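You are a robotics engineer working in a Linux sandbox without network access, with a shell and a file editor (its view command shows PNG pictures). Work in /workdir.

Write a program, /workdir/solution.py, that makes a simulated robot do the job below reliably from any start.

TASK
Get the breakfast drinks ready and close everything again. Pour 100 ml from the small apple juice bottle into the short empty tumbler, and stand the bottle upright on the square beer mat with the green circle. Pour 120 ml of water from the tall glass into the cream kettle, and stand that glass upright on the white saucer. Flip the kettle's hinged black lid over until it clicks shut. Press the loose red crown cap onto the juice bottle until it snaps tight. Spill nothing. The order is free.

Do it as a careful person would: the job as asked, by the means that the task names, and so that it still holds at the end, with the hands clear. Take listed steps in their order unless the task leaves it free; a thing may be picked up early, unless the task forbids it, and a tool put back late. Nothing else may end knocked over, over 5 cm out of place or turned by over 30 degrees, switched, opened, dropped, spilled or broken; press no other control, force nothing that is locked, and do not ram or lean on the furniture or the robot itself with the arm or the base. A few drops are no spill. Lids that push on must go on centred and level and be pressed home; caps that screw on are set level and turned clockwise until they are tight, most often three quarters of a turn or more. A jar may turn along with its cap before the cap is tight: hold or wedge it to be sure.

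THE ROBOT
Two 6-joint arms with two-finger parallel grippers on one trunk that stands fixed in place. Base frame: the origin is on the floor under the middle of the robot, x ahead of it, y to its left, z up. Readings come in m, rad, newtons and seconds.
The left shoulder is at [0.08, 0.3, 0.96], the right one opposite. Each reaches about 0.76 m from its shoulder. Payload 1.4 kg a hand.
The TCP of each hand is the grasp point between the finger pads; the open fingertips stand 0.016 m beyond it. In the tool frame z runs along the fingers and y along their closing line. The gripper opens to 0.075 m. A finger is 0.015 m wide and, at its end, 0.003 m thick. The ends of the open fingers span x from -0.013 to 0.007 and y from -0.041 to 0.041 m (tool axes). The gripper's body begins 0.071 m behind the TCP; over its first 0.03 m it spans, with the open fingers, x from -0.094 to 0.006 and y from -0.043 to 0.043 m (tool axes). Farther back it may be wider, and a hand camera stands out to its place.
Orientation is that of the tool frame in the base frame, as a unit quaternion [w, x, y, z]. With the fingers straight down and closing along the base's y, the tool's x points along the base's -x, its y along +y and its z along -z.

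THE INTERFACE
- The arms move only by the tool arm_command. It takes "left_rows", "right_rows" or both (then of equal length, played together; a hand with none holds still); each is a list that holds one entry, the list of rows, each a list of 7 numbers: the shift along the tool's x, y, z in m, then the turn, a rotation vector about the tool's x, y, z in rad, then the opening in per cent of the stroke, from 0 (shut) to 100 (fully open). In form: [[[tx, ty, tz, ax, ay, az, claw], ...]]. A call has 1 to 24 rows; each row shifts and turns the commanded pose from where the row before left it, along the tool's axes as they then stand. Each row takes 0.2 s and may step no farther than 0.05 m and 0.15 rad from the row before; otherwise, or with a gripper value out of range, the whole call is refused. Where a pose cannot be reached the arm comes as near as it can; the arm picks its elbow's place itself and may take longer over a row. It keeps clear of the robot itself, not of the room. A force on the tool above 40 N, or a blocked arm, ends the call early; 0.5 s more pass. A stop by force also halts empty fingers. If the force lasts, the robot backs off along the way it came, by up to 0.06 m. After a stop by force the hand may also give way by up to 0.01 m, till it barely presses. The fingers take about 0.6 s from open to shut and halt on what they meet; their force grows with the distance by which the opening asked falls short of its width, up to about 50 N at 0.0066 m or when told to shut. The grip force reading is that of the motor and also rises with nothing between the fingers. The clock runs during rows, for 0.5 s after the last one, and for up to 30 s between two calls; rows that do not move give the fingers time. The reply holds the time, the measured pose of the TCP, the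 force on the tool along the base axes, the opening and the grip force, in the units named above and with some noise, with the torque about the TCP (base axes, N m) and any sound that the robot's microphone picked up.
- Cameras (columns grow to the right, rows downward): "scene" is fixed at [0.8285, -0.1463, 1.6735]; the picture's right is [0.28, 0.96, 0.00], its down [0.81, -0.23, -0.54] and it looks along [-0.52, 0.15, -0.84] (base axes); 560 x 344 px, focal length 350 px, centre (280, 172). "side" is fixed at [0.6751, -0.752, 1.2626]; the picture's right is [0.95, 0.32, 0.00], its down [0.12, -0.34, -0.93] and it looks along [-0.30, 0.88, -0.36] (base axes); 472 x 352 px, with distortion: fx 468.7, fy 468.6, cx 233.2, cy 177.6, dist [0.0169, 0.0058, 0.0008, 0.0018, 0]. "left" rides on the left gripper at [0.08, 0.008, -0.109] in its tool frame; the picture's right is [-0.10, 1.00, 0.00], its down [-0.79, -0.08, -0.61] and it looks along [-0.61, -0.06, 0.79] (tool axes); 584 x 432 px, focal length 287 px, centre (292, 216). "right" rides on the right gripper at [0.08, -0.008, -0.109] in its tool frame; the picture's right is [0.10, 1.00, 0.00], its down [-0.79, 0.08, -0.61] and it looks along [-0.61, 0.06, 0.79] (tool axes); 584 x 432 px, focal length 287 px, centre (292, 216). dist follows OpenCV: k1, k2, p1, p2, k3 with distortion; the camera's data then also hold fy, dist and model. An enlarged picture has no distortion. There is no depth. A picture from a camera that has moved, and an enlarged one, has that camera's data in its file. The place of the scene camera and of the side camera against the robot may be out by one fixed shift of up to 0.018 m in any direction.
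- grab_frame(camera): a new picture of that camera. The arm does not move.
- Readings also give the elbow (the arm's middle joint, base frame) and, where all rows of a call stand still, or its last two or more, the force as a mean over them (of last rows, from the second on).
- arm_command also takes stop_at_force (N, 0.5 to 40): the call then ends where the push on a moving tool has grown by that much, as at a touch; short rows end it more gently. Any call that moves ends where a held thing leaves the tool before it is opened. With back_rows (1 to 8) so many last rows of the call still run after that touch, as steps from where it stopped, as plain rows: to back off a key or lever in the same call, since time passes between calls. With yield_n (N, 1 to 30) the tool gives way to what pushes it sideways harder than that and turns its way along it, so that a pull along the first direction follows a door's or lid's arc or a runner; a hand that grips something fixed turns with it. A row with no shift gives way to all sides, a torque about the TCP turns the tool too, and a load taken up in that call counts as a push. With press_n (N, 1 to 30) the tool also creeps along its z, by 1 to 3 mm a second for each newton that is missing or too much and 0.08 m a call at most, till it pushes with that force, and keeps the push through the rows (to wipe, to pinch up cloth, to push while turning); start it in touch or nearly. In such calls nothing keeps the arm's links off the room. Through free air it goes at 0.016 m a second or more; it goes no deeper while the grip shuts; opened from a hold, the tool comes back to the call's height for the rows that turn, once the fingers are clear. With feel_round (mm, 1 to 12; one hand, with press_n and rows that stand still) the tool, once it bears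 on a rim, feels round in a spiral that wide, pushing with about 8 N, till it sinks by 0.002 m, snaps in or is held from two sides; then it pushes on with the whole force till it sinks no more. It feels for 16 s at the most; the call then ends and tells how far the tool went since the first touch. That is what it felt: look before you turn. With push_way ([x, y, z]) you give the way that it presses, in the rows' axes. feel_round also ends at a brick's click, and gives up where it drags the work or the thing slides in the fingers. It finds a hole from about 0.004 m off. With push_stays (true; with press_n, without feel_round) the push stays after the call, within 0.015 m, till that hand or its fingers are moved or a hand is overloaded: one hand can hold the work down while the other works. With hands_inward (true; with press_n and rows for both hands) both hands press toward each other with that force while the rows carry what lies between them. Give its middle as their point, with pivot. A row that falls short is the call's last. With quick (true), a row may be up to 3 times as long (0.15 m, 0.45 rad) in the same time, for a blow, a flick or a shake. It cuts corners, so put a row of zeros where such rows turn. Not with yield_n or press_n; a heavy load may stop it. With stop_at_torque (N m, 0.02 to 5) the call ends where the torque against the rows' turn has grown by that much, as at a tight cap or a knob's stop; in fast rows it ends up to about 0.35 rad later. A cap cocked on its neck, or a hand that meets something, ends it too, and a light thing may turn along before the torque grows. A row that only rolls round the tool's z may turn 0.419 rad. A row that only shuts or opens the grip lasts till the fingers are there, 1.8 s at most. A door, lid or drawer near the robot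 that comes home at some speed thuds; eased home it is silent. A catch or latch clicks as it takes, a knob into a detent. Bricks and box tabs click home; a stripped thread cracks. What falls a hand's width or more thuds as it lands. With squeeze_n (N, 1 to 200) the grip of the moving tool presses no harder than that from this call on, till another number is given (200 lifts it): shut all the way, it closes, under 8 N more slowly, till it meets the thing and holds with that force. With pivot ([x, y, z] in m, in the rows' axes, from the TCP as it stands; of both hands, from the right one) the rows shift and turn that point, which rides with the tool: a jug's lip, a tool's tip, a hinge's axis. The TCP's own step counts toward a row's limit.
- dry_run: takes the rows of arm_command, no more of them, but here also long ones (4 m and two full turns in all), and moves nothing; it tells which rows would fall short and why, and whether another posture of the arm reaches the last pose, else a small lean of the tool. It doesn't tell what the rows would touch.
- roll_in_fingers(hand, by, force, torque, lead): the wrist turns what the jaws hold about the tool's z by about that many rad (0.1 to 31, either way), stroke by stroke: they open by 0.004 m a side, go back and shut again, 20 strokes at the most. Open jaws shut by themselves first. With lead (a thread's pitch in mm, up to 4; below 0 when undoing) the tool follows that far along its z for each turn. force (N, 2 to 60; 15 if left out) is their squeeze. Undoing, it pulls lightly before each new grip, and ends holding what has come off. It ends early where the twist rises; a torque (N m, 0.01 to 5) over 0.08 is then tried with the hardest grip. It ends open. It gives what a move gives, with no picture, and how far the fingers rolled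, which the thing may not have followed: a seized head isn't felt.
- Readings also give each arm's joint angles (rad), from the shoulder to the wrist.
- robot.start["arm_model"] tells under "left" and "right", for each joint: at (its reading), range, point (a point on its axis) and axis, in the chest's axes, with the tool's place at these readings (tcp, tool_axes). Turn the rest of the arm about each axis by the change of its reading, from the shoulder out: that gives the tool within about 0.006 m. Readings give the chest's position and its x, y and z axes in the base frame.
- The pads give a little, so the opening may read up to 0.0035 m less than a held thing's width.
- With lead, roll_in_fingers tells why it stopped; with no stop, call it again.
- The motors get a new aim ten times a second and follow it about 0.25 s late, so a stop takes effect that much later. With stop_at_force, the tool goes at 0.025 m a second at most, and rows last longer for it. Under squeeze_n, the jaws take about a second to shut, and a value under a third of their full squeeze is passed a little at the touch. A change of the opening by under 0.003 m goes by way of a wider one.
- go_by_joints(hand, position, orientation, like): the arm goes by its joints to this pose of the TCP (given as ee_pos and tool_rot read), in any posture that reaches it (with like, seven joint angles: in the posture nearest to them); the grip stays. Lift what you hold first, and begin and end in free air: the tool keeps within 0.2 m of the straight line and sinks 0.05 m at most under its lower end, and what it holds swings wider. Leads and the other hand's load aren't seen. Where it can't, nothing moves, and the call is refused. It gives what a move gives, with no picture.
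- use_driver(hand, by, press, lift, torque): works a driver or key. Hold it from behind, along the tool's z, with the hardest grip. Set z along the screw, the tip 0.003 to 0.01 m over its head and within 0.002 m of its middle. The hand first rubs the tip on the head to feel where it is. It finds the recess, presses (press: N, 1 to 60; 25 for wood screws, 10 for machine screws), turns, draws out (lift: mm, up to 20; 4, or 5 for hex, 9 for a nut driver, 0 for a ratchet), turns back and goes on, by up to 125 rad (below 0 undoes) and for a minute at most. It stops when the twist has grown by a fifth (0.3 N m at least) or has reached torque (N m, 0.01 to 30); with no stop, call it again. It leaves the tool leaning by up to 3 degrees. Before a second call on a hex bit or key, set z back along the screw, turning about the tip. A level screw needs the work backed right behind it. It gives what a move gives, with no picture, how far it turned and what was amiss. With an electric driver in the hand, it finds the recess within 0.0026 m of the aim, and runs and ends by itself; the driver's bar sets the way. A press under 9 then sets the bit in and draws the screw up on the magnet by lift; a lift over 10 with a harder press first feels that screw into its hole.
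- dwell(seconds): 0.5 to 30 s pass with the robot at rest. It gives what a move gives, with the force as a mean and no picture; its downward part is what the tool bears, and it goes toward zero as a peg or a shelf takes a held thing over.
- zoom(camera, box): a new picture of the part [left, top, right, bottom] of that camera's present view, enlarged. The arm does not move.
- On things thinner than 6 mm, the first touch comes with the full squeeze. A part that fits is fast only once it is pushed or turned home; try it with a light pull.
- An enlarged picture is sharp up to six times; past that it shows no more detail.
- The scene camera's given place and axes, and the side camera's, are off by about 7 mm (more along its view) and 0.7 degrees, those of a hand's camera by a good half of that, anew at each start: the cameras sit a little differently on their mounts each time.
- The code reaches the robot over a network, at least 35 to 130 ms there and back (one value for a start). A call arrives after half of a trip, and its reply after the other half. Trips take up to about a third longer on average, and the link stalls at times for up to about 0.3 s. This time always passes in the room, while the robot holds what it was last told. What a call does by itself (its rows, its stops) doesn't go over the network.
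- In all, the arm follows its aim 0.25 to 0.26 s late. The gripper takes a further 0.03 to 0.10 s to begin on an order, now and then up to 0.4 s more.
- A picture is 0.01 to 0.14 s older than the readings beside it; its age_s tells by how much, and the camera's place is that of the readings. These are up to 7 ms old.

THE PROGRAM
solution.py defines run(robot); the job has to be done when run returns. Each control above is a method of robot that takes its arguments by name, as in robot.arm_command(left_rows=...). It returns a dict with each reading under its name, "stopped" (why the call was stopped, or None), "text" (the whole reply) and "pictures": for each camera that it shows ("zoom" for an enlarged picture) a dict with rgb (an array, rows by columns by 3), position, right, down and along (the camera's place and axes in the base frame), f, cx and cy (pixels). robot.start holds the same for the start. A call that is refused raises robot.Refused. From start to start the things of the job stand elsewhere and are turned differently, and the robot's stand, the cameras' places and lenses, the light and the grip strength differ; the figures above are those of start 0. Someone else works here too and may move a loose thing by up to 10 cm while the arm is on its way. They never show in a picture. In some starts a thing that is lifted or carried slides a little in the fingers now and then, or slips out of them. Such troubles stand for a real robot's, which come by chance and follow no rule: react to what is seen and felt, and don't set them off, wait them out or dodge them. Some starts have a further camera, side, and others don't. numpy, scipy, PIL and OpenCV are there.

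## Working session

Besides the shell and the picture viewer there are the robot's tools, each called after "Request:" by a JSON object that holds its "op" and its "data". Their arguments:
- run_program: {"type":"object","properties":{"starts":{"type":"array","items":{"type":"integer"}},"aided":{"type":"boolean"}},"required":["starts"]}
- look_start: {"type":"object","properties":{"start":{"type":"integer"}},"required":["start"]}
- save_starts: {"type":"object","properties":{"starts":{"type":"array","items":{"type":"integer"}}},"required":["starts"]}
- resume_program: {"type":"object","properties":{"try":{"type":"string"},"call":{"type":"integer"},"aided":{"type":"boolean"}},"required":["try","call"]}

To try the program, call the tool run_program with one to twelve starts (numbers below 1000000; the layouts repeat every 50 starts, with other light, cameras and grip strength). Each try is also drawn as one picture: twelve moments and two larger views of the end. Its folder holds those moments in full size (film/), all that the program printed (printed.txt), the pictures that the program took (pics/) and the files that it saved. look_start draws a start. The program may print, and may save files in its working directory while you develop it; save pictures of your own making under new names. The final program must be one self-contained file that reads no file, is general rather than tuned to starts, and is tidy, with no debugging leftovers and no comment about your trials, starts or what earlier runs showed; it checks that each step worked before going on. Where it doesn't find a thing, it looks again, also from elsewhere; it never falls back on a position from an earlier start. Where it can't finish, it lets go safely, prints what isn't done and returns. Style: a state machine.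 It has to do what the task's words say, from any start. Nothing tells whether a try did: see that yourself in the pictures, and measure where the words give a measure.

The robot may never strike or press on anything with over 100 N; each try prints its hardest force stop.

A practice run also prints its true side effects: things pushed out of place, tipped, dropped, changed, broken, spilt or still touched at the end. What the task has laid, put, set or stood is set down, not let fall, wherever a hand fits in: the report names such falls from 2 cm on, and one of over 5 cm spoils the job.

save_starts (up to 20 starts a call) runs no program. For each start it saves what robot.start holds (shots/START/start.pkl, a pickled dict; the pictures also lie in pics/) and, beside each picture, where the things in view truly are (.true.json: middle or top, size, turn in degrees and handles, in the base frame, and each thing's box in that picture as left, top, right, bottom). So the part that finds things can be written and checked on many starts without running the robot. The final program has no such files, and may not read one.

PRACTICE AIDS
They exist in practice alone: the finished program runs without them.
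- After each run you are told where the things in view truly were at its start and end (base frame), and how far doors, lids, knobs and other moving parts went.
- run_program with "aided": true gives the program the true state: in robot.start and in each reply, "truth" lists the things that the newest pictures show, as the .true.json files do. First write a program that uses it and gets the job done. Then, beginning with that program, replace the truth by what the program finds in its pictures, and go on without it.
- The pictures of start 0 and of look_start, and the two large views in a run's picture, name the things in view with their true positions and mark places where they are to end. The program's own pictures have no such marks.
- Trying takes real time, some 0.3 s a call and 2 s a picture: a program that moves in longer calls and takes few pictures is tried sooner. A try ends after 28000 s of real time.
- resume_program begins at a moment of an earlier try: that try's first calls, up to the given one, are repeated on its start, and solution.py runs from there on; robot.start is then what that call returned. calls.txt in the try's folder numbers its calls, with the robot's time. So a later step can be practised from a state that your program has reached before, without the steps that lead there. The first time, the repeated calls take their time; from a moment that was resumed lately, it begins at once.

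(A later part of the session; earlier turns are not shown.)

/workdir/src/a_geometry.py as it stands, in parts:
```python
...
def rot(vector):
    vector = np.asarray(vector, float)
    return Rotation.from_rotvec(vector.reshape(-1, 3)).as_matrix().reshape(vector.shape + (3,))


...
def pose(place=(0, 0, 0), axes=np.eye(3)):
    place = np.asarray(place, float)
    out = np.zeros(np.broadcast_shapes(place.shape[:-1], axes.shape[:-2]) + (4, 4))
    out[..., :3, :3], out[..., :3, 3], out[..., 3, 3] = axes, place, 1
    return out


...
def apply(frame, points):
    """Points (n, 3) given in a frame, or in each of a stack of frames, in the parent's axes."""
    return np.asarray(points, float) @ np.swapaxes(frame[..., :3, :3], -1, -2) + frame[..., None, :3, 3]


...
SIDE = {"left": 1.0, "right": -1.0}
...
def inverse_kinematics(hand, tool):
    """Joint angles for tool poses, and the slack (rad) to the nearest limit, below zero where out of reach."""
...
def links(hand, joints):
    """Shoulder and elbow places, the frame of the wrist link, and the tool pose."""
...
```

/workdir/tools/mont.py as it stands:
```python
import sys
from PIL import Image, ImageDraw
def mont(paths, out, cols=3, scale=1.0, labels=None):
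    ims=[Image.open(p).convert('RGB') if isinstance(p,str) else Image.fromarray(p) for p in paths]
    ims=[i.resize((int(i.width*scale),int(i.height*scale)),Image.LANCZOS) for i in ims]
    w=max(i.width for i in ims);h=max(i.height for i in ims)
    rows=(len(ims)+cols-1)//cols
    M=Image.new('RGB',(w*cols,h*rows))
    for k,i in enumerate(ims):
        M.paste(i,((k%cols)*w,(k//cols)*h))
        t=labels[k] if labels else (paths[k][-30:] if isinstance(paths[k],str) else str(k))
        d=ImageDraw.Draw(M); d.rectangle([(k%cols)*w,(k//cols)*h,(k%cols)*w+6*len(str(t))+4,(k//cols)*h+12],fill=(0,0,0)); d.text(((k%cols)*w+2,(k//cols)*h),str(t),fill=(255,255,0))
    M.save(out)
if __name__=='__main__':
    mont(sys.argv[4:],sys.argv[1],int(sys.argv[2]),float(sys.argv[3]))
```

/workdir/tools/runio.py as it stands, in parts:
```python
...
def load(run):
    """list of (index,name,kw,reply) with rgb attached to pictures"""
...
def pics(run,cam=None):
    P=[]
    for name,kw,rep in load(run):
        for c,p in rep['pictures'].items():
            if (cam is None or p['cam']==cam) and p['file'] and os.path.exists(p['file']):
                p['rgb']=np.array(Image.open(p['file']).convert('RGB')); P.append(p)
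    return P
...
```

```bash
cd /workdir; cat > tools/track.py <<'E'
import sys; sys.path.insert(0,'/workdir/tools')
from runio import *
exec(open('/workdir/src/a_geometry.py').read())
np.set_printoptions(precision=4,suppress=True,linewidth=220)
def rd(r,h):
    w,x,y,z=r[h+'_tool_rot']; return pose(r[h+'_ee_pos'],Rotation.from_quat([x,y,z,w]).as_matrix())
def track(run,h):
    L=load(run); aim=rd(L[0][2],h); out=[]
    for i,(n,kw,r) in enumerate(L):
        if n=='arm_command' and h+'_rows' in kw:
            for row in kw[h+'_rows'][0]: aim=aim@pose(row[:3],rot(np.array(row[3:6])))
            if r['stopped']: aim=rd(r,h)
        if n in('arm_command','dwell') and (n=='dwell' or h+'_rows' in kw):
            out.append((i,n,kw,r,aim.copy(),rd(r,h)))
    return out
if __name__=='__main__':
    h=sys.argv[2]; a,b=int(sys.argv[3]),int(sys.argv[4])
    for i,n,kw,r,aim,m in track(sys.argv[1],h):
        if a<=i<=b:
            qa=inverse_kinematics(h,aim)[0]; qm=inverse_kinematics(h,m)[0]
            print(i,n[:3],len(kw.get(h+'_rows',[[]])[0]),'t',r['time'],'aim',aim[:3,3].round(3),'err',((aim-m)[:3,3]*1e3).round(1),'dq',np.degrees(qa-qm).round(1),'F',r[h+'_contact_force'],'S' if r['stopped'] else '')
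E
python3 tools/track.py 007_start7 left 14 85 | cut -c1-170
```

```text
14 arm 1 t 20.8 aim [0.587 0.234 0.827] err [ 1.7  1.2 -1.6] dq [ 0.1  0.7 -0.4 -0.6  0.1  0.2] F [-2.7, 0.2, 2.4] 
16 arm 4 t 22.5 aim [0.587 0.234 0.827] err [ 1.4  0.8 -1.6] dq [ 0.1  0.6 -0.3 -0.5 -0.1  0. ] F [-3.5, 0.1, 1.3] 
18 arm 6 t 24.4 aim [0.587 0.234 0.867] err [14.7 -0.8 34.1] dq [ 0.2 -1.9 -0.7 -3.4 -0.1  0.2] F [4.2, -0.5, -7.7] 
19 arm 1 t 25.2 aim [0.598 0.232 0.896] err [21.9 -1.6 50.4] dq [ 0.3 -2.2 -1.7 -5.1 -0.4  0.2] F [2.0, 0.8, -6.8] 
20 arm 1 t 26.0 aim [0.606 0.231 0.914] err [23.5 -0.9 53.8] dq [ 0.3 -1.7 -2.3 -6.  -0.1  0.1] F [0.7, -0.7, -9.8] 
21 arm 1 t 27.1 aim [0.609 0.232 0.921] err [21.1 -1.2 51.1] dq [ 0.2 -1.5 -2.1 -5.9 -0.1  0.2] F [0.2, -1.2, -9.2] 
22 arm 1 t 27.9 aim [0.607 0.231 0.92 ] err [20.1 -0.7 50.4] dq [ 0.2 -1.6 -1.8 -6.  -0.   0.2] F [-0.6, -0.2, -5.0] 
24 arm 13 t 32.5 aim [0.789 0.351 1.036] err [ 8.6  3.5 52.1] dq [ 0.3 -1.6 -1.  -6.  -0.1 -0.3] F [-4.8, 0.2, -2.3] 
25 arm 1 t 33.2 aim [0.779 0.354 1.037] err [ 7.9  4.  74.6] dq [ 0.3 -3.7 -0.9 -5.7 -0.   0.2] F [18.8, 2.0, -5.5] 
26 arm 1 t 34.1 aim [0.776 0.355 1.055] err [ 6.2  4.8 67.9] dq [ 0.3 -3.  -1.2 -5.3  0.1  0.3] F [14.3, 0.4, -4.8] 
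27 arm 1 t 34.9 aim [0.775 0.356 1.053] err [ 7.8  5.4 72. ] dq [ 0.4 -2.9 -2.  -5.1 -0.1  0.5] F [9.6, 0.2, -3.7] 
28 arm 1 t 35.7 aim [0.775 0.357 1.056] err [ 8.5  4.4 73.1] dq [ 0.3 -2.7 -2.3 -5.3 -0.   0.3] F [7.7, 0.1, -5.1] 
29 arm 23 t 41.0 aim [0.781 0.28  0.952] err [ 8.8  0.8 46. ] dq [-0.1 -0.8 -2.  -5.3  1.3  1.9] F [-3.8, 1.2, -2.6] 
30 arm 1 t 41.8 aim [0.782 0.276 0.932] err [10.2  1.3 47.1] dq [ 0.  -1.1 -1.9 -5.1  1.   1.5] F [-14.4, 2.7, -2.0] 
31 arm 1 t 42.6 aim [0.784 0.276 0.929] err [10.3  0.9 43.6] dq [ 0.  -0.8 -2.5 -4.1  0.9  1.2] F [-7.9, 1.6, -2.0] 
32 arm 1 t 43.4 aim [0.784 0.276 0.925] err [10.2  1.2 42.4] dq [ 0.1 -0.8 -2.2 -4.1  0.7  1.2] F [-16.7, 3.6, -1.6] 
33 arm 1 t 44.3 aim [0.784 0.276 0.924] err [ 9.7  1.8 42.3] dq [ 0.1 -1.  -2.1 -3.9  0.9  1.1] F [-9.1, 2.7, -1.5] 
35 arm 6 t 46.4 aim [0.784 0.277 0.927] err [ 9.5  1.6 45.3] dq [-0.1 -1.  -1.9 -4.9  1.5  2.1] F [-17.1, 3.8, -1.3] 
37 dwe 0 t 49.1 aim [0.784 0.277 0.927] err [ 9.4  1.8 44.8] dq [-0.  -1.  -1.9 -4.8  1.4  2.2] F [-8.9, 2.0, -2.5] 
39 arm 6 t 51.0 aim [0.784 0.278 0.93 ] err [ 8.4  1.  45. ] dq [-0.  -1.3 -1.4 -4.8  1.1  1.9] F [-9.6, 1.6, -2.3] 
41 dwe 0 t 53.7 aim [0.784 0.278 0.93 ] err [ 8.3  1.1 44.9] dq [-0.  -1.3 -1.3 -4.9  1.1  1.9] F [-8.3, 2.3, -2.7] 
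43 arm 6 t 55.7 aim [0.784 0.279 0.933] err [ 8.3  0.7 45.4] dq [-0.1 -1.1 -1.7 -4.9  1.3  1.9] F [-6.2, 1.2, -3.1] 
45 dwe 0 t 58.4 aim [0.784 0.279 0.933] err [ 8.3  0.8 45.5] dq [-0.1 -1.1 -1.7 -4.9  1.3  1.9] F [-5.2, 1.5, -2.8] 
47 arm 6 t 60.3 aim [0.784 0.279 0.937] err [ 7.4  0.2 45.4] dq [-0.2 -1.1 -1.9 -4.8  1.5  2.1] F [-3.6, 0.9, -2.2] 
49 dwe 0 t 63.0 aim [0.784 0.279 0.937] err [ 7.4  0.4 45.7] dq [-0.2 -1.1 -1.7 -5.   1.5  2.2] F [-3.7, 1.0, -2.7] 
51 arm 6 t 64.9 aim [0.784 0.279 0.94 ] err [ 7.  -0.7 45.9] dq [-0.2 -1.3 -1.5 -5.   1.2  1.8] F [-16.7, 3.4, -1.0] 
53 dwe 0 t 67.6 aim [0.784 0.279 0.94 ] err [ 6.9 -0.3 45.3] dq [-0.1 -1.3 -1.5 -4.9  1.1  1.7] F [-4.0, 1.2, -1.8] 
55 arm 6 t 69.5 aim [0.784 0.279 0.943] err [ 7.  -1.3 44.6] dq [-0.2 -0.8 -2.4 -4.4  1.3  1.8] F [-8.6, 2.1, -2.9] 
57 dwe 0 t 72.3 aim [0.784 0.279 0.943] err [ 7.  -1.1 44.5] dq [-0.2 -0.8 -2.4 -4.4  1.2  1.8] F [-7.5, 1.9, -2.1] 
59 arm 6 t 74.3 aim [0.784 0.279 0.947] err [ 5.2 -0.7 40. ] dq [-0.2 -0.9 -1.8 -4.2  1.1  1.7] F [-4.1, 0.4, -2.5] 
61 dwe 0 t 77.0 aim [0.784 0.279 0.947] err [ 5.1 -0.6 40.1] dq [-0.2 -0.9 -1.7 -4.3  1.2  1.8] F [-5.0, 1.3, -1.7] 
64 arm 15 t 80.9 aim [0.783 0.296 0.985] err [ 7.   3.1 54. ] dq [ 0.2 -2.7 -1.2 -3.   0.3  0.5] F [9.7, -1.1, -4.9] 
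65 arm 15 t 84.5 aim [0.778 0.353 1.028] err [ 7.5  2.9 60.5] dq [ 0.3 -2.7 -1.2 -4.4 -0.6 -0.4] F [1.3, -0.6, -4.2] 
68 arm 20 t 89.5 aim [0.395 0.211 0.916] err [ 6.4 -1.7 18.8] dq [ 0.1 -1.1 -0.1 -4.  -1.6  0.3] F [3.3, 0.7, -4.6] 
69 arm 1 t 90.3 aim [0.392 0.209 0.896] err [ 7.4 -1.5 14.9] dq [ 0.1 -0.2 -0.4 -3.8 -1.7  0.6] F [-1.3, 1.6, 1.6] 
70 arm 1 t 91.1 aim [0.392 0.209 0.889] err [ 9.6 -1.  15.3] dq [ 0.2 -0.  -0.8 -3.7 -1.7  0.6] F [-1.5, 1.0, -1.4] 
71 arm 1 t 91.9 aim [0.394 0.209 0.888] err [11.1 -0.3 17.3] dq [ 0.3 -0.5 -1.2 -2.9 -1.9  0.8] F [-2.8, -0.1, -1.3] 
72 arm 1 t 92.8 aim [0.396 0.21  0.89 ] err [11.1 -0.  17.2] dq [ 0.4 -0.4 -1.3 -2.9 -1.9  0.7] F [-2.5, -0.1, -2.2] 
74 arm 5 t 94.5 aim [0.396 0.21  0.87 ] err [ 8.1 -0.6 13.6] dq [ 0.2 -0.  -0.5 -3.7 -1.7  0.7] F [-0.5, 0.7, 0.5] 
75 arm 2 t 95.5 aim [0.396 0.21  0.862] err [ 8.2 -0.7 13.5] dq [ 0.3  0.  -0.6 -3.7 -1.8  0.6] F [-0.9, 0.5, 1.0] 
76 arm 1 t 96.3 aim [0.396 0.21  0.858] err [ 8.4 -0.9 13.7] dq [ 0.2 -0.  -0.6 -3.6 -1.7  0.6] F [0.1, -0.2, -0.8] 
77 arm 1 t 97.1 aim [0.396 0.21  0.854] err [ 8.1 -0.6 13.6] dq [ 0.3 -0.  -0.5 -3.8 -1.6  0.3] F [0.7, 1.2, 2.3] 
78 arm 1 t 97.9 aim [0.396 0.21  0.85 ] err [ 8.5 -1.1 12.7] dq [ 0.1  0.1 -0.7 -3.7 -1.5  0.5] F [-0.4, 0.6, 2.9] 
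79 arm 1 t 98.7 aim [0.396 0.21  0.846] err [ 8.3 -0.4 12.2] dq [ 0.2 -0.  -0.7 -3.2 -1.5  0.6] F [-0.8, -0.1, 1.5] 
80 arm 1 t 99.5 aim [0.396 0.21  0.842] err [7.4 0.8 8.1] dq [ 0.3  0.4 -0.7 -2.7 -1.   0.7] F [-1.9, 1.2, 5.6] 
81 arm 1 t 100.3 aim [0.396 0.21  0.838] err [6.9 1.9 4.4] dq [ 0.2  0.5 -0.8 -1.6 -0.3  0.8] F [-2.2, 1.6, 5.7] 
82 arm 2 t 101.3 aim [0.396 0.21  0.848] err [ 9.1  1.1 14.1] dq [ 0.3 -1.1 -0.6 -2.  -0.9  0.9] F [1.6, -1.3, -10.4] 
83 arm 4 t 102.7 aim [0.396 0.21  0.848] err [ 9.8  1.1 14.9] dq [ 0.3 -1.  -0.6 -2.5 -1.   0.8] F [-1.0, -0.2, -2.8] 
84 arm 12 t 105.8 aim [0.341 0.275 0.918] err [-2.5  1.6 -0.2] dq [ 1.6 -0.   3.5 -7.3 -3.   1.5] F [-0.1, -5.0, -1.8] 
85 arm 18 t 110.1 aim [0.2  0.45 1.05] err [-13.    1.  -11.1] dq [ 5.8 -5.8  6.7 -4.4 -4.9  4.2] F [-0.8, -3.0, -3.2] 
```

```bash
cd /workdir; python3 tools/track.py 007_start8 left 14 84 | grep -v dwe | cut -c1-150; echo; python3 tools/track.py 007_start10 right 14 40 | grep -v dwe | cut -c1-150
```

```text
14 arm 1 t 22.6 aim [0.677 0.135 0.816] err [  0.5   3.4 -10.3] dq [ 0.4  1.3 -1.   1.  -0.2  0. ] F [-4.5, 1.1, 2.4] 
16 arm 4 t 24.4 aim [0.677 0.135 0.816] err [  0.4   4.6 -10.1] dq [ 0.4  1.2 -0.6  0.5  0.2  0.2] F [-5.2, 0.6, 2.2] 
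18 arm 6 t 26.3 aim [0.677 0.135 0.856] err [ 9.6  1.1 27.4] dq [ 0.3 -1.8 -0.6 -0.9  0.1  0.2] F [-0.2, 0.5, -3.2] 
19 arm 1 t 27.1 aim [0.685 0.133 0.886] err [17.4 -0.9 51.3] dq [ 0.2 -3.1 -1.2 -2.7  0.4  0.1] F [4.6, -1.7, -8.5] 
20 arm 1 t 27.9 aim [0.693 0.131 0.911] err [22.8 -1.8 63.1] dq [ 0.3 -2.9 -2.  -4.5  0.3  0.1] F [1.6, -0.5, -8.8] 
21 arm 1 t 29.1 aim [0.663 0.135 0.832] err [0. 0. 0.] dq [0. 0. 0. 0. 0. 0.] F [0.5, -0.4, -1.9] S
22 arm 6 t 31.4 aim [0.688 0.129 0.878] err [0. 0. 0.] dq [0. 0. 0. 0. 0. 0.] F [0.3, -0.1, -0.6] S
24 arm 21 t 38.2 aim [0.717 0.446 1.075] err [ 9.4 -3.   8.7] dq [ -0.8   5.5 -14.3  11.9   0.1   5.9] F [-13.9, -7.0, -7.6] 
25 arm 4 t 39.6 aim [0.698 0.447 1.012] err [10.2 -1.3  8.2] dq [ -0.9   7.2 -17.4  12.8   1.2   5. ] F [-13.3, -6.5, -7.1] 
26 arm 1 t 40.4 aim [0.695 0.448 1.   ] err [ 9.  -2.   6.5] dq [ -0.9   8.  -18.7  13.4   1.4   4.7] F [-8.1, -3.5, -5.7] 
27 arm 1 t 41.1 aim [0.694 0.448 0.996] err [ 8.3 -2.   4.9] dq [ -1.    7.6 -17.7  12.9   1.6   4.6] F [0.8, 1.8, -3.2] 
28 arm 1 t 41.9 aim [0.693 0.448 0.994] err [ 7.8 -2.2  3.4] dq [ -0.9   7.2 -16.7  12.5   1.5   4.5] F [-6.2, -2.2, -4.4] 
29 arm 23 t 47.1 aim [0.673 0.377 0.892] err [ 1.1  3.6 13.4] dq [ 0.1 -1.   0.2 -0.7  0.8  3.1] F [0.6, 0.3, -1.1] 
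30 arm 1 t 47.9 aim [0.667 0.381 0.898] err [ 1.9  5.3 23.2] dq [ 0.2 -1.9  0.2 -0.7  1.   2.8] F [3.4, 0.1, -3.8] 
31 arm 1 t 49.2 aim [0.663 0.378 0.871] err [0. 0. 0.] dq [0. 0. 0. 0. 0. 0.] F [-0.5, -0.1, -2.1] S
32 arm 2 t 50.2 aim [0.667 0.384 0.919] err [ 8.5  5.6 44.4] dq [ 0.3 -2.5 -0.4 -3.7  0.5  0.9] F [5.5, 0.9, -8.9] 
33 arm 1 t 51.5 aim [0.657 0.38  0.87 ] err [0. 0. 0.] dq [0. 0. 0. 0. 0. 0.] F [-0.7, -0.4, -1.2] S
35 arm 18 t 56.2 aim [0.656 0.382 0.871] err [0. 0. 0.] dq [0. 0. 0. 0. 0. 0.] F [-0.5, 0.5, -0.6] S
39 arm 19 t 63.9 aim [0.657 0.383 0.875] err [0. 0. 0.] dq [0. 0. 0. 0. 0. 0.] F [0.0, 0.5, -0.4] S
43 arm 19 t 71.5 aim [0.657 0.385 0.879] err [0. 0. 0.] dq [0. 0. 0. 0. 0. 0.] F [0.0, -0.1, -0.6] S
47 arm 19 t 79.2 aim [0.658 0.384 0.882] err [0. 0. 0.] dq [0. 0. 0. 0. 0. 0.] F [-0.1, -0.1, 0.4] S
51 arm 19 t 86.4 aim [0.673 0.388 0.945] err [ 8.8  2.5 36.9] dq [ 0.  -1.2 -1.8 -2.7  0.5 -0.1] F [2.6, 1.3, -4.4] 
55 arm 6 t 91.4 aim [0.66  0.387 0.891] err [0. 0. 0.] dq [0. 0. 0. 0. 0. 0.] F [0.8, 0.1, -0.6] S
59 arm 19 t 98.5 aim [0.673 0.388 0.952] err [ 5.   1.3 24.9] dq [ 0.1 -1.1 -1.3 -1.   0.1  0.1] F [3.2, 1.2, -6.9] 
64 arm 15 t 105.1 aim [0.677 0.403 0.988] err [11.2  4.  23.9] dq [ 0.3  0.2 -4.3  2.  -0.4  0.1] F [-1.0, 0.0, -6.9] 
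65 arm 15 t 108.8 aim [0.692 0.455 1.03 ] err [10.1  3.2 -5.5] dq [ 0.   5.4 -9.1  4.9 -0.7  0.4] F [-8.2, -5.2, -5.6] 
68 arm 17 t 113.5 aim [0.433 0.267 0.912] err [ 6.1 -0.9 22.9] dq [ 0.2 -5.3 -2.2  6.1 -0.2 -1.8] F [3.9, 0.7, -3.6] 
69 arm 1 t 114.3 aim [0.432 0.262 0.897] err [ 7.8 -1.7 17.9] dq [ 0.3 -4.6 -3.1  7.7 -0.7 -1.4] F [-4.4, 0.7, -2.1] 
70 arm 1 t 115.1 aim [0.433 0.26  0.89 ] err [ 6.7 -3.  16. ] dq [ 0.2 -3.8 -2.7  6.5 -0.9 -1.4] F [-1.6, -0.4, -5.1] 
71 arm 1 t 115.9 aim [0.432 0.259 0.887] err [ 7.5 -3.2 17.3] dq [ 0.1 -4.  -2.7  6.4 -0.8 -1.4] F [-2.2, -0.3, -0.7] 
73 arm 5 t 117.6 aim [0.432 0.259 0.867] err [ 4.7 -2.5 16.6] dq [ 0.2 -5.  -1.6  6.3 -0.7 -1.3] F [-2.9, 0.8, 2.6] 
74 arm 2 t 118.6 aim [0.432 0.259 0.859] err [ 4.2 -3.  16.4] dq [ 0.  -5.2 -1.3  6.2 -0.6 -1.4] F [-1.2, 0.0, 0.0] 
75 arm 1 t 119.4 aim [0.432 0.259 0.855] err [ 4.3 -3.5 16.8] dq [-0.1 -5.2 -1.1  5.7 -0.5 -1.4] F [-2.1, -1.1, 2.5] 
76 arm 1 t 120.2 aim [0.432 0.259 0.851] err [ 4.5 -3.4 17.1] dq [-0.1 -5.4 -1.1  5.9 -0.5 -1.4] F [-1.2, -0.7, 1.3] 
77 arm 1 t 120.9 aim [0.432 0.259 0.847] err [ 4.  -3.4 16.4] dq [-0.1 -5.2 -0.9  5.5 -0.5 -1.4] F [-1.5, -0.7, 2.3] 
78 arm 1 t 121.7 aim [0.432 0.259 0.843] err [ 2.6 -1.6 15.4] dq [ 0.3 -5.3 -0.6  5.6 -0.8 -1.4] F [-2.8, 0.6, 1.9] 
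79 arm 1 t 122.5 aim [0.432 0.259 0.839] err [ 0.3 -2.4 11.7] dq [-0.  -5.3 -0.5  6.5 -0.4 -1.4] F [-1.8, 0.3, 1.3] 
80 arm 1 t 123.3 aim [0.432 0.259 0.835] err [-1.7 -2.4  7.7] dq [-0.  -4.9 -0.3  6.6 -0.4 -1.4] F [-1.4, 0.3, 0.7] 
81 arm 2 t 124.3 aim [0.432 0.259 0.845] err [-0.1 -2.9 16.7] dq [-0.  -6.7 -0.3  7.3 -0.6 -1.4] F [0.4, -0.7, -10.3] 
82 arm 4 t 125.9 aim [0.432 0.259 0.845] err [-5.  -2.2  6. ] dq [ 0.  -6.  -0.3  8.9 -0.5 -1.4] F [-0.7, -0.5, -2.5] 
83 arm 16 t 129.7 aim [0.349 0.273 0.983] err [1.8 0.5 8.4] dq [ 0.6  2.5 -6.1  7.9 -0.6 -0.8] F [0.6, -1.0, -2.6] 
84 arm 14 t 133.1 aim [0.2  0.45 1.05] err [ 5.2  1.  11.4] dq [-4.   5.8 -6.9  5.3  4.3 -2.1] F [1.6, -1.4, 0.0] 

14 arm 1 t 22.4 aim [0.504 0.102 0.82 ] err [ 0.1  0.9 -6.4] dq [ 0.2  0.9 -0.8  0.7 -0.5  0. ] F [-4.7, -5.3, 2.2] 
16 arm 4 t 24.0 aim [0.504 0.102 0.82 ] err [ 1.5 -3.  -8.2] dq [-0.   0.9 -0.4  0.6 -0.8 -0.7] F [-2.0, -2.1, 2.3] 
18 arm 6 t 25.9 aim [0.504 0.102 0.86 ] err [10.1  5.3 29.5] dq [-0.1 -2.  -0.7 -1.4 -0.4 -0.7] F [2.2, 1.8, -6.3] 
19 arm 1 t 26.8 aim [0.512 0.106 0.889] err [17.3 11.5 50.5] dq [-0.1 -2.6 -1.2 -4.5 -0.4 -0.4] F [3.7, 3.5, -7.0] 
20 arm 1 t 27.6 aim [0.52  0.111 0.911] err [18.9 13.6 59. ] dq [-0.2 -2.6 -1.8 -5.2 -0.1 -0.2] F [3.0, 3.4, -5.9] 
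21 arm 1 t 28.3 aim [0.523 0.114 0.922] err [18.4 13.4 61.8] dq [-0.2 -2.7 -1.9 -5.5  0.1  0.1] F [-0.3, 0.2, -7.4] 
22 arm 1 t 29.1 aim [0.523 0.115 0.927] err [16.9 12.6 60.5] dq [-0.2 -2.6 -1.6 -5.6  0.1  0.2] F [0.5, 2.0, -6.3] 
24 arm 14 t 33.1 aim [0.397 0.339 1.046] err [ 3.7  8.7 47.2] dq [ 0.2 -0.7 -3.  -3.6 -0.2 -0.6] F [-6.8, -14.7, -7.5] 
25 arm 1 t 33.9 aim [0.386 0.336 1.035] err [ 3.7 12.  75.2] dq [ 0.1 -3.2 -2.1 -5.2  0.2  0.1] F [9.5, 17.5, -4.3] 
26 arm 1 t 35.1 aim [0.376 0.317 0.948] err [0. 0. 0.] dq [0. 0. 0. 0. 0. 0.] F [0.3, 0.4, -1.2] S
27 arm 6 t 37.4 aim [0.382 0.333 0.999] err [0. 0. 0.] dq [0. 0. 0. 0. 0. 0.] F [0.9, 0.0, -3.1] S
28 arm 4 t 38.8 aim [0.384 0.339 1.073] err [ 1.2  3.1 36.8] dq [-0.   0.  -5.   1.1  0.1  0.1] F [9.0, 16.7, -1.9] 
29 arm 23 t 44.0 aim [0.451 0.304 0.97 ] err [-1.4 -9.4  9.7] dq [-0.6 -4.   6.7 -3.9  1.3 -0.3] F [-9.6, -10.0, -2.8] 
30 arm 4 t 45.4 aim [0.446 0.286 0.908] err [ -2.4 -12.4  13.5] dq [-0.7 -5.3  7.8 -2.9  1.2 -1.4] F [-3.6, -4.2, -3.2] 
31 arm 1 t 46.1 aim [0.444 0.28  0.898] err [ -2.7 -11.6  20.9] dq [-0.7 -5.8  7.5 -2.5  1.1 -1.4] F [14.1, 13.9, -8.4] 
32 arm 1 t 46.9 aim [0.443 0.28  0.902] err [-3.4 -9.6 24.7] dq [-0.5 -5.9  6.8 -2.2  1.  -1.6] F [13.0, 14.2, -7.8] 
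33 arm 1 t 47.7 aim [0.443 0.281 0.906] err [-3.5 -8.4 26.8] dq [-0.4 -5.8  6.5 -2.1  0.8 -1. ] F [-2.5, -2.0, -5.6] 
35 arm 6 t 49.5 aim [0.442 0.282 0.909] err [-4.3 -9.1 25.7] dq [-0.5 -5.6  6.5 -2.4  1.6 -0.5] F [-0.2, -0.7, -5.7] 
39 arm 6 t 54.1 aim [0.441 0.282 0.913] err [ -4.8 -10.5  19. ] dq [-0.6 -5.2  7.  -2.7  1.7 -0.4] F [-5.4, -5.6, -4.9] 
```

```bash
cd /workdir; grep -h "stopped in row" runs/007_start8/out.txt | grep -v None | cut -c1-70; python3 - <<'E'
import sys; sys.path.insert(0,'tools')
from runio import *
from mont import mont
ims=[];lab=[]
for r,ks in (('007_start7',[1,2,3]),('007_start8',[1,2,3]),('007_start10',[0,1,2])):
    P=[p for p in pics(r,'side') if p['zoom']][7:]
    for k in ks:
        p=P[k]; ims.append(p['rgb']); lab.append(r[4:]+' %d'%p['i'])
mont(ims,'view/a.png',3,1.2,lab)
E
```

```text
[21]    REPLY arm_command stopped in row 1 (left hand): the arm was bl
[22]    REPLY arm_command stopped in row 6 (left hand): the arm was bl
[31]    REPLY arm_command stopped in row 1 (left hand): the arm was bl
[33]    REPLY arm_command stopped in row 1 (left hand): the arm was bl
[35]    REPLY arm_command stopped in row 18 (left hand): the arm was b
[39]    REPLY arm_command stopped in row 19 (left hand): the arm was b
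[43]    REPLY arm_command stopped in row 19 (left hand): the arm was b
[47]    REPLY arm_command stopped in row 19 (left hand): the arm was b
[55]    REPLY arm_command stopped in row 6 (left hand): the arm was bl
```

View /workdir/view/a.png

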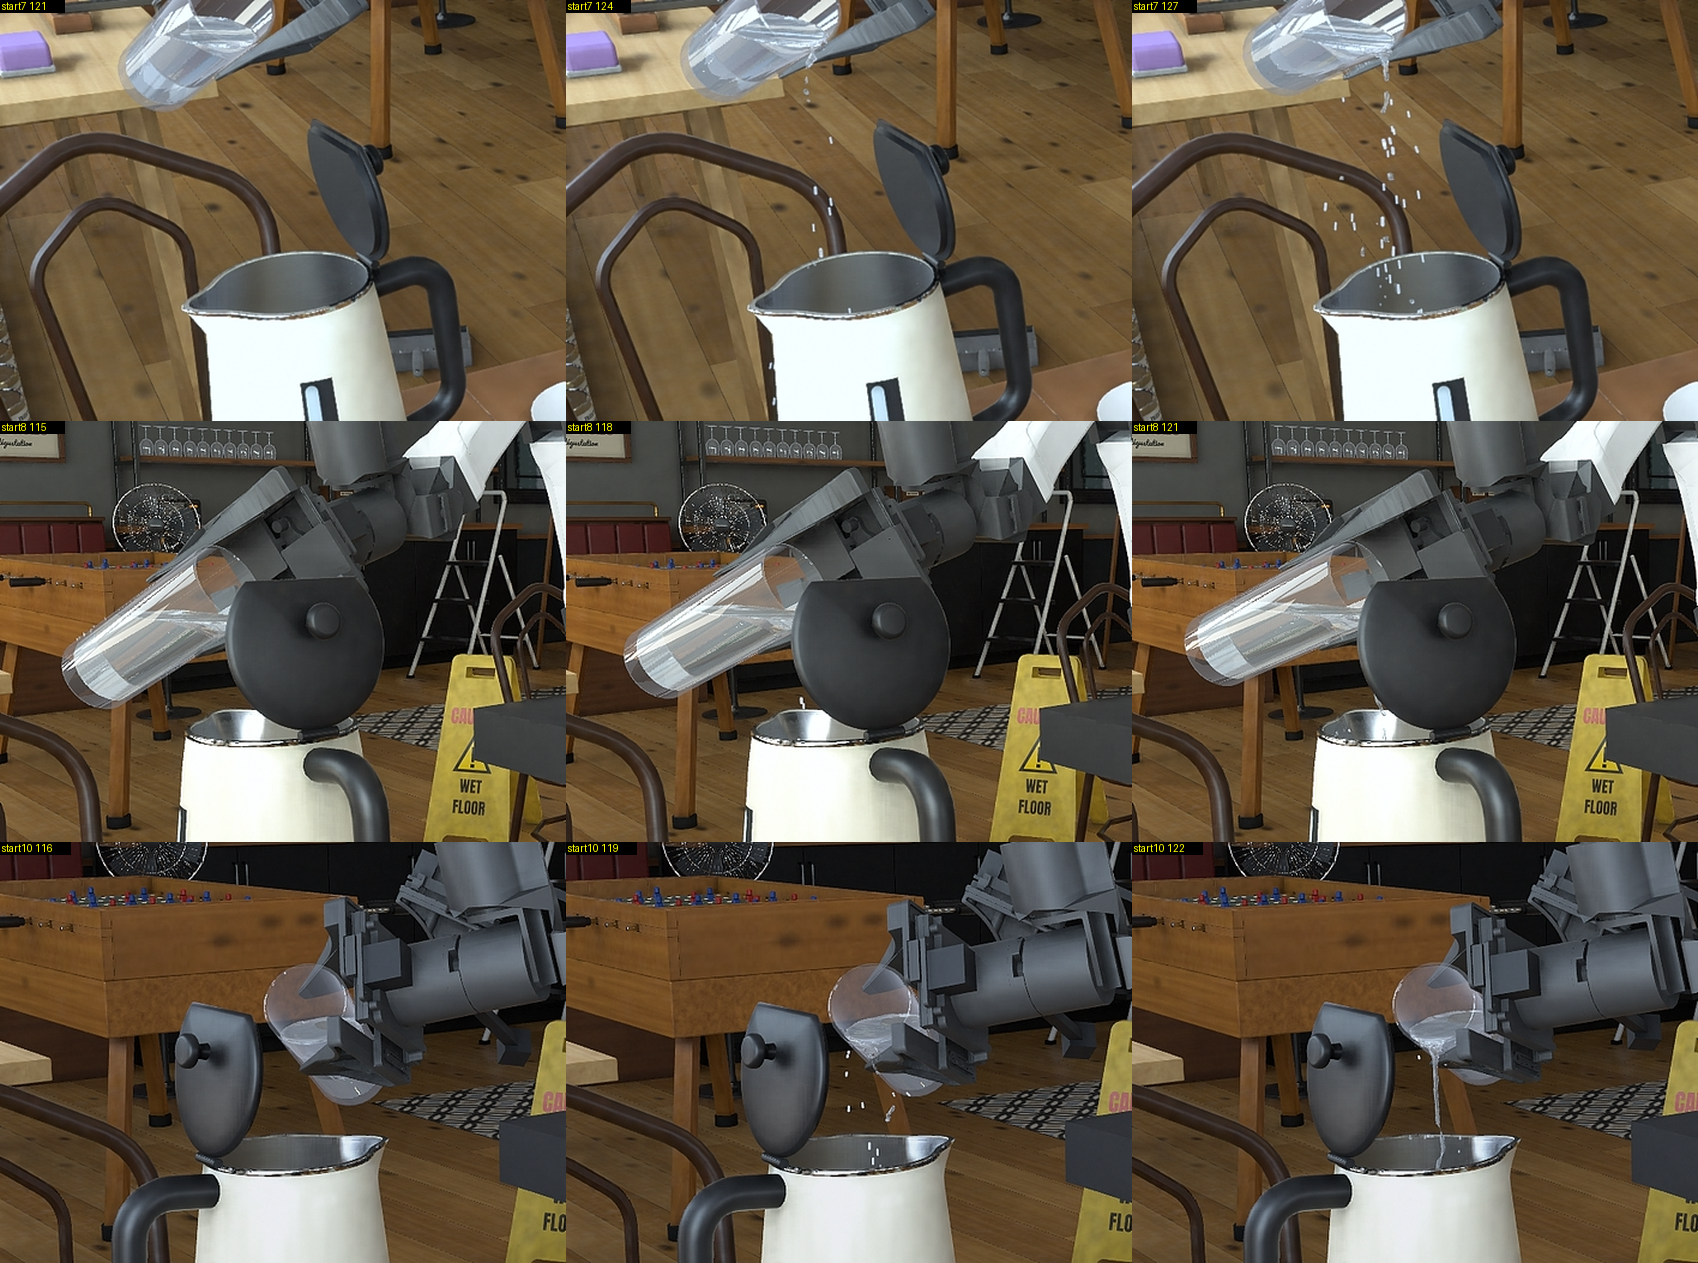

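```bash
cd /workdir; cat > /tmp/fit1.py <<'E'
import sys; sys.path.insert(0,'/workdir/tools')
from track import *
def jac(h,q,c):
    # jacobian of point c (tool frame) wrt joints
    p0=apply(links(h,q)[3],[c])[0]; return np.array([(apply(links(h,q+1e-5*np.eye(6)[k])[3],[c])[0]-p0)/1e-5 for k in range(6)]).T
for run in ('005_start0','005_start2','005_start7','006_start1','006_start5','006_start11'):
  for h in SIDE:
    T=track(run,h); prev=None; D=[];S=[]
    for i,n,kw,r,aim,m in T:
        if r['stopped']: break
        if n!='arm_command': continue
        rows=kw[h+'_rows'][0]; qa,sl=inverse_kinematics(h,aim); qm=inverse_kinematics(h,m)[0]
        back=aim.copy()
        for row in rows[::-1][:4]: back=back@np.linalg.inv(pose(row[:3],rot(np.array(row[3:6]))))
        v=qa-inverse_kinematics(h,back)[0]
        if sl>0.02: D.append(np.degrees(qa-qm)); S.append(np.degrees(v))
    D=np.array(D);S=np.array(S)
    if len(D)<6: continue
    out=[]
    for k in range(6):
        a=D[S[:,k]>1.0,k]; b=D[S[:,k]<-1.0,k]
        out.append('%5.2f±%.2f %5.2f±%.2f |'%(a.mean() if len(a) else np.nan,a.std() if len(a) else np.nan,b.mean() if len(b) else np.nan,b.std() if len(b) else np.nan))
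    print(run[4:],h[0],len(D),*out)
E
OMP_NUM_THREADS=1 python3 /tmp/fit1.py 2>/dev/null; python3 tools/track.py 007_start7 right 96 150 | grep -v dwe | cut -c1-150
```

```text
start0 l 16  0.03±0.38 -0.17±0.19 |  0.39±0.23  0.02±0.36 |  0.24±0.21 -0.81±0.36 |  0.48±0.25 -0.04±0.27 |  0.28±0.22 -0.22±0.26 |  0.19±0.34 -0.25±0.26 |
start0 r 16  0.09±0.30 -0.15±0.32 |  0.38±0.28 -0.27±0.23 |  0.45±0.24 -0.82±0.34 |  0.35±0.31 -0.25±0.33 |  0.29±0.20 -0.24±0.19 |  0.09±0.25 -0.24±0.30 |
start2 l 16 -0.01±0.25 -0.25±0.16 |  0.32±0.21 -0.07±0.28 |  0.09±0.23 -0.57±0.25 |  0.48±0.25  0.06±0.15 |  0.41±0.17 -0.33±0.19 |  0.23±0.21 -0.26±0.17 |
start2 r 16  0.39±0.15 -0.09±0.30 |  0.23±0.21 -0.07±0.15 |  0.21±0.17 -0.67±0.27 |  0.41±0.26 -0.27±0.06 |  0.16±0.19 -0.31±0.17 |  0.38±0.17 -0.22±0.30 |
start7 l 16  0.09±0.40 -0.10±0.31 |  0.36±0.24 -0.05±0.21 |  0.44±0.36 -0.54±0.21 |  0.54±0.23 -0.26±0.29 |  0.30±0.14 -0.21±0.26 |  0.33±0.34 -0.29±0.29 |
start7 r 16  0.14±0.38 -0.60±0.40 |  0.40±0.17 -0.22±0.30 |  0.29±0.30 -0.77±0.35 |  0.49±0.23 -0.34±0.18 |  0.53±0.32 -0.20±0.26 |  0.29±0.39 -0.45±0.40 |
96 arm 1 t 126.7 aim [0.52  0.093 0.852] err [ 1.3 -3.2 -2.9] dq [-0.4  0.2  0.2 -0.1  0.3 -0.1] F [1.7, 2.3, -0.7] 
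98 arm 4 t 128.4 aim [0.52  0.093 0.852] err [ 1.1 -3.1 -2.9] dq [-0.3  0.2  0.3 -0.3  0.3 -0.4] F [-1.1, -0.3, 1.1] 
100 arm 6 t 130.3 aim [0.52  0.093 0.892] err [ 8.8  4.2 34.1] dq [-0.3 -2.1 -0.4 -2.6  0.1 -0.5] F [4.2, 2.9, -6.3] 
101 arm 1 t 131.3 aim [0.526 0.097 0.922] err [14.1  9.1 57.7] dq [-0.2 -2.8 -1.2 -5.2 -0.1 -0.4] F [5.9, 5.5, -10.1] 
102 arm 1 t 132.2 aim [0.532 0.102 0.947] err [15.6 12.  70. ] dq [-0.1 -2.9 -2.2 -6.1  0.2 -0.2] F [0.9, 1.7, -5.8] 
103 arm 1 t 133.0 aim [0.534 0.105 0.961] err [14.3  9.3 71.2] dq [-0.3 -3.  -2.  -6.3  0.3 -0. ] F [1.0, 0.1, -7.4] 
104 arm 1 t 133.9 aim [0.533 0.104 0.965] err [12.   8.4 68.7] dq [-0.3 -3.  -1.5 -6.6  0.4  0.1] F [3.9, 4.8, -7.1] 
106 arm 14 t 138.5 aim [ 0.639 -0.04   1.183] err [ 2.6 -2.9 55.4] dq [-0.3 -1.5 -2.5 -4.5 -0.1  0.4] F [-4.5, -1.5, -6.9] 
107 arm 14 t 141.7 aim [ 0.681 -0.28   1.28 ] err [ -3.9 -15.9  49.7] dq [-2.3 -0.5 -3.5 -4.1  3.4  0.3] F [-3.2, 0.3, -5.0] 
108 arm 1 t 142.6 aim [ 0.666 -0.301  1.263] err [ -7.1 -15.6  65.7] dq [ -2.3   1.3 -10.2  -0.7   3.3  -0.4] F [16.7, -1.3, 4.9] 
109 arm 1 t 143.4 aim [ 0.66  -0.305  1.273] err [ -7.5 -17.4  62.2] dq [ -2.5   1.7 -10.7  -0.1   3.3  -0.5] F [3.6, 0.7, -2.4] 
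110 arm 1 t 144.2 aim [ 0.659 -0.307  1.272] err [ -8.3 -17.2  62.4] dq [ -2.4   1.3 -10.   -0.2   3.   -0.5] F [6.4, 0.7, -1.9] 
111 arm 19 t 148.6 aim [ 0.637 -0.221  1.175] err [  6.7 -17.6  63.5] dq [-2.2 -2.9 -1.6 -5.4  1.8 -2.9] F [7.4, 1.0, -1.3] 
112 arm 1 t 149.4 aim [ 0.648 -0.222  1.176] err [ 12.9 -16.2  54.5] dq [-2.2 -0.9 -2.9 -5.4  1.7 -2.3] F [-2.7, -0.2, -4.2] 
113 arm 1 t 150.2 aim [ 0.655 -0.221  1.169] err [ 12.5 -17.5  60.5] dq [-2.3 -1.3 -3.1 -5.2  1.8 -2.3] F [-7.8, -1.2, -7.9] 
114 arm 1 t 151.0 aim [ 0.656 -0.221  1.173] err [ 11.7 -18.7  58. ] dq [-2.5 -1.2 -3.3 -4.6  2.2 -2.2] F [-5.1, -0.1, -6.9] 
115 arm 1 t 151.8 aim [ 0.656 -0.223  1.171] err [ 10.8 -18.8  55.1] dq [-2.5 -1.3 -2.7 -4.8  2.3 -2.3] F [-6.8, -1.2, -7.7] 
117 arm 8 t 154.2 aim [ 0.656 -0.223  1.172] err [  9.7 -16.8  53. ] dq [-2.1 -1.4 -2.4 -4.6  1.7 -3. ] F [1.9, -0.2, -2.4] 
120 arm 8 t 159.1 aim [ 0.656 -0.222  1.172] err [  8.7 -17.3  52.5] dq [-2.1 -1.6 -2.  -4.7  1.4 -3. ] F [1.9, 0.5, -1.7] 
123 arm 8 t 164.0 aim [ 0.655 -0.222  1.173] err [  8.4 -16.9  51.8] dq [-2.1 -1.7 -1.7 -4.9  1.5 -2.9] F [0.5, -0.6, -3.2] 
126 arm 8 t 168.9 aim [ 0.655 -0.221  1.174] err [  7.6 -17.5  52.9] dq [-2.  -1.8 -1.6 -5.   1.  -3.1] F [-1.1, -1.0, -3.2] 
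129 arm 8 t 173.8 aim [ 0.655 -0.221  1.175] err [  6.4 -17.4  49. ] dq [-2.1 -1.8 -1.4 -4.5  1.3 -2.9] F [6.7, 1.8, 0.4] 
132 arm 8 t 178.9 aim [ 0.655 -0.22   1.176] err [  5.2 -17.6  47.3] dq [-2.1 -2.  -0.9 -4.6  1.3 -3. ] F [0.8, -0.4, -1.2] 
135 arm 8 t 183.8 aim [ 0.655 -0.219  1.176] err [  4.1 -17.1  44.4] dq [-2.  -2.  -0.6 -4.5  1.1 -2.7] F [0.5, -0.2, -3.1] 
139 arm 14 t 190.1 aim [ 0.661 -0.242  1.219] err [  4.2 -19.4  41.6] dq [-2.6 -0.7 -2.5 -3.5  2.9 -1. ] F [-12.4, 0.3, -10.2] 
140 arm 14 t 193.5 aim [ 0.678 -0.308  1.268] err [ -2.6 -18.2  37.5] dq [ -2.5   4.4 -12.2   1.5   3.1   0.2] F [8.4, -0.1, 2.1] 
143 arm 22 t 199.0 aim [ 0.38  -0.159  0.957] err [  7.2 -17.4  19.1] dq [-4.6 -1.5 -1.2 -0.4  5.4 -2. ] F [1.6, -2.0, -6.2] 
144 arm 1 t 199.8 aim [ 0.376 -0.158  0.926] err [  6.3 -16.8  15.2] dq [-4.6 -1.1 -1.  -0.1  5.9 -2.5] F [3.6, 0.1, -4.6] 
145 arm 1 t 200.6 aim [ 0.375 -0.158  0.917] err [  6.3 -16.5  16.4] dq [-4.6 -1.6 -1.2  0.9  5.9 -2.6] F [-1.6, -0.1, -0.1] 
147 arm 5 t 202.4 aim [ 0.375 -0.158  0.897] err [  6.5 -16.3  16.3] dq [-4.5 -2.1 -1.2  1.6  6.  -2.9] F [0.0, -0.3, 0.1] 
148 arm 2 t 203.4 aim [ 0.375 -0.158  0.889] err [  5.9 -16.9  15.1] dq [-4.6 -2.  -1.   1.6  6.  -2.9] F [0.4, -1.3, 0.3] 
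149 arm 1 t 204.2 aim [ 0.375 -0.158  0.885] err [  6.5 -16.2  15.8] dq [-4.5 -2.1 -1.1  1.5  5.9 -2.8] F [1.1, -0.7, -0.6] 
150 arm 1 t 205.0 aim [ 0.375 -0.158  0.881] err [  6.5 -16.5  15.7] dq [-4.6 -2.1 -1.   1.3  6.  -2.7] F [-0.3, -0.7, -0.2] 
```

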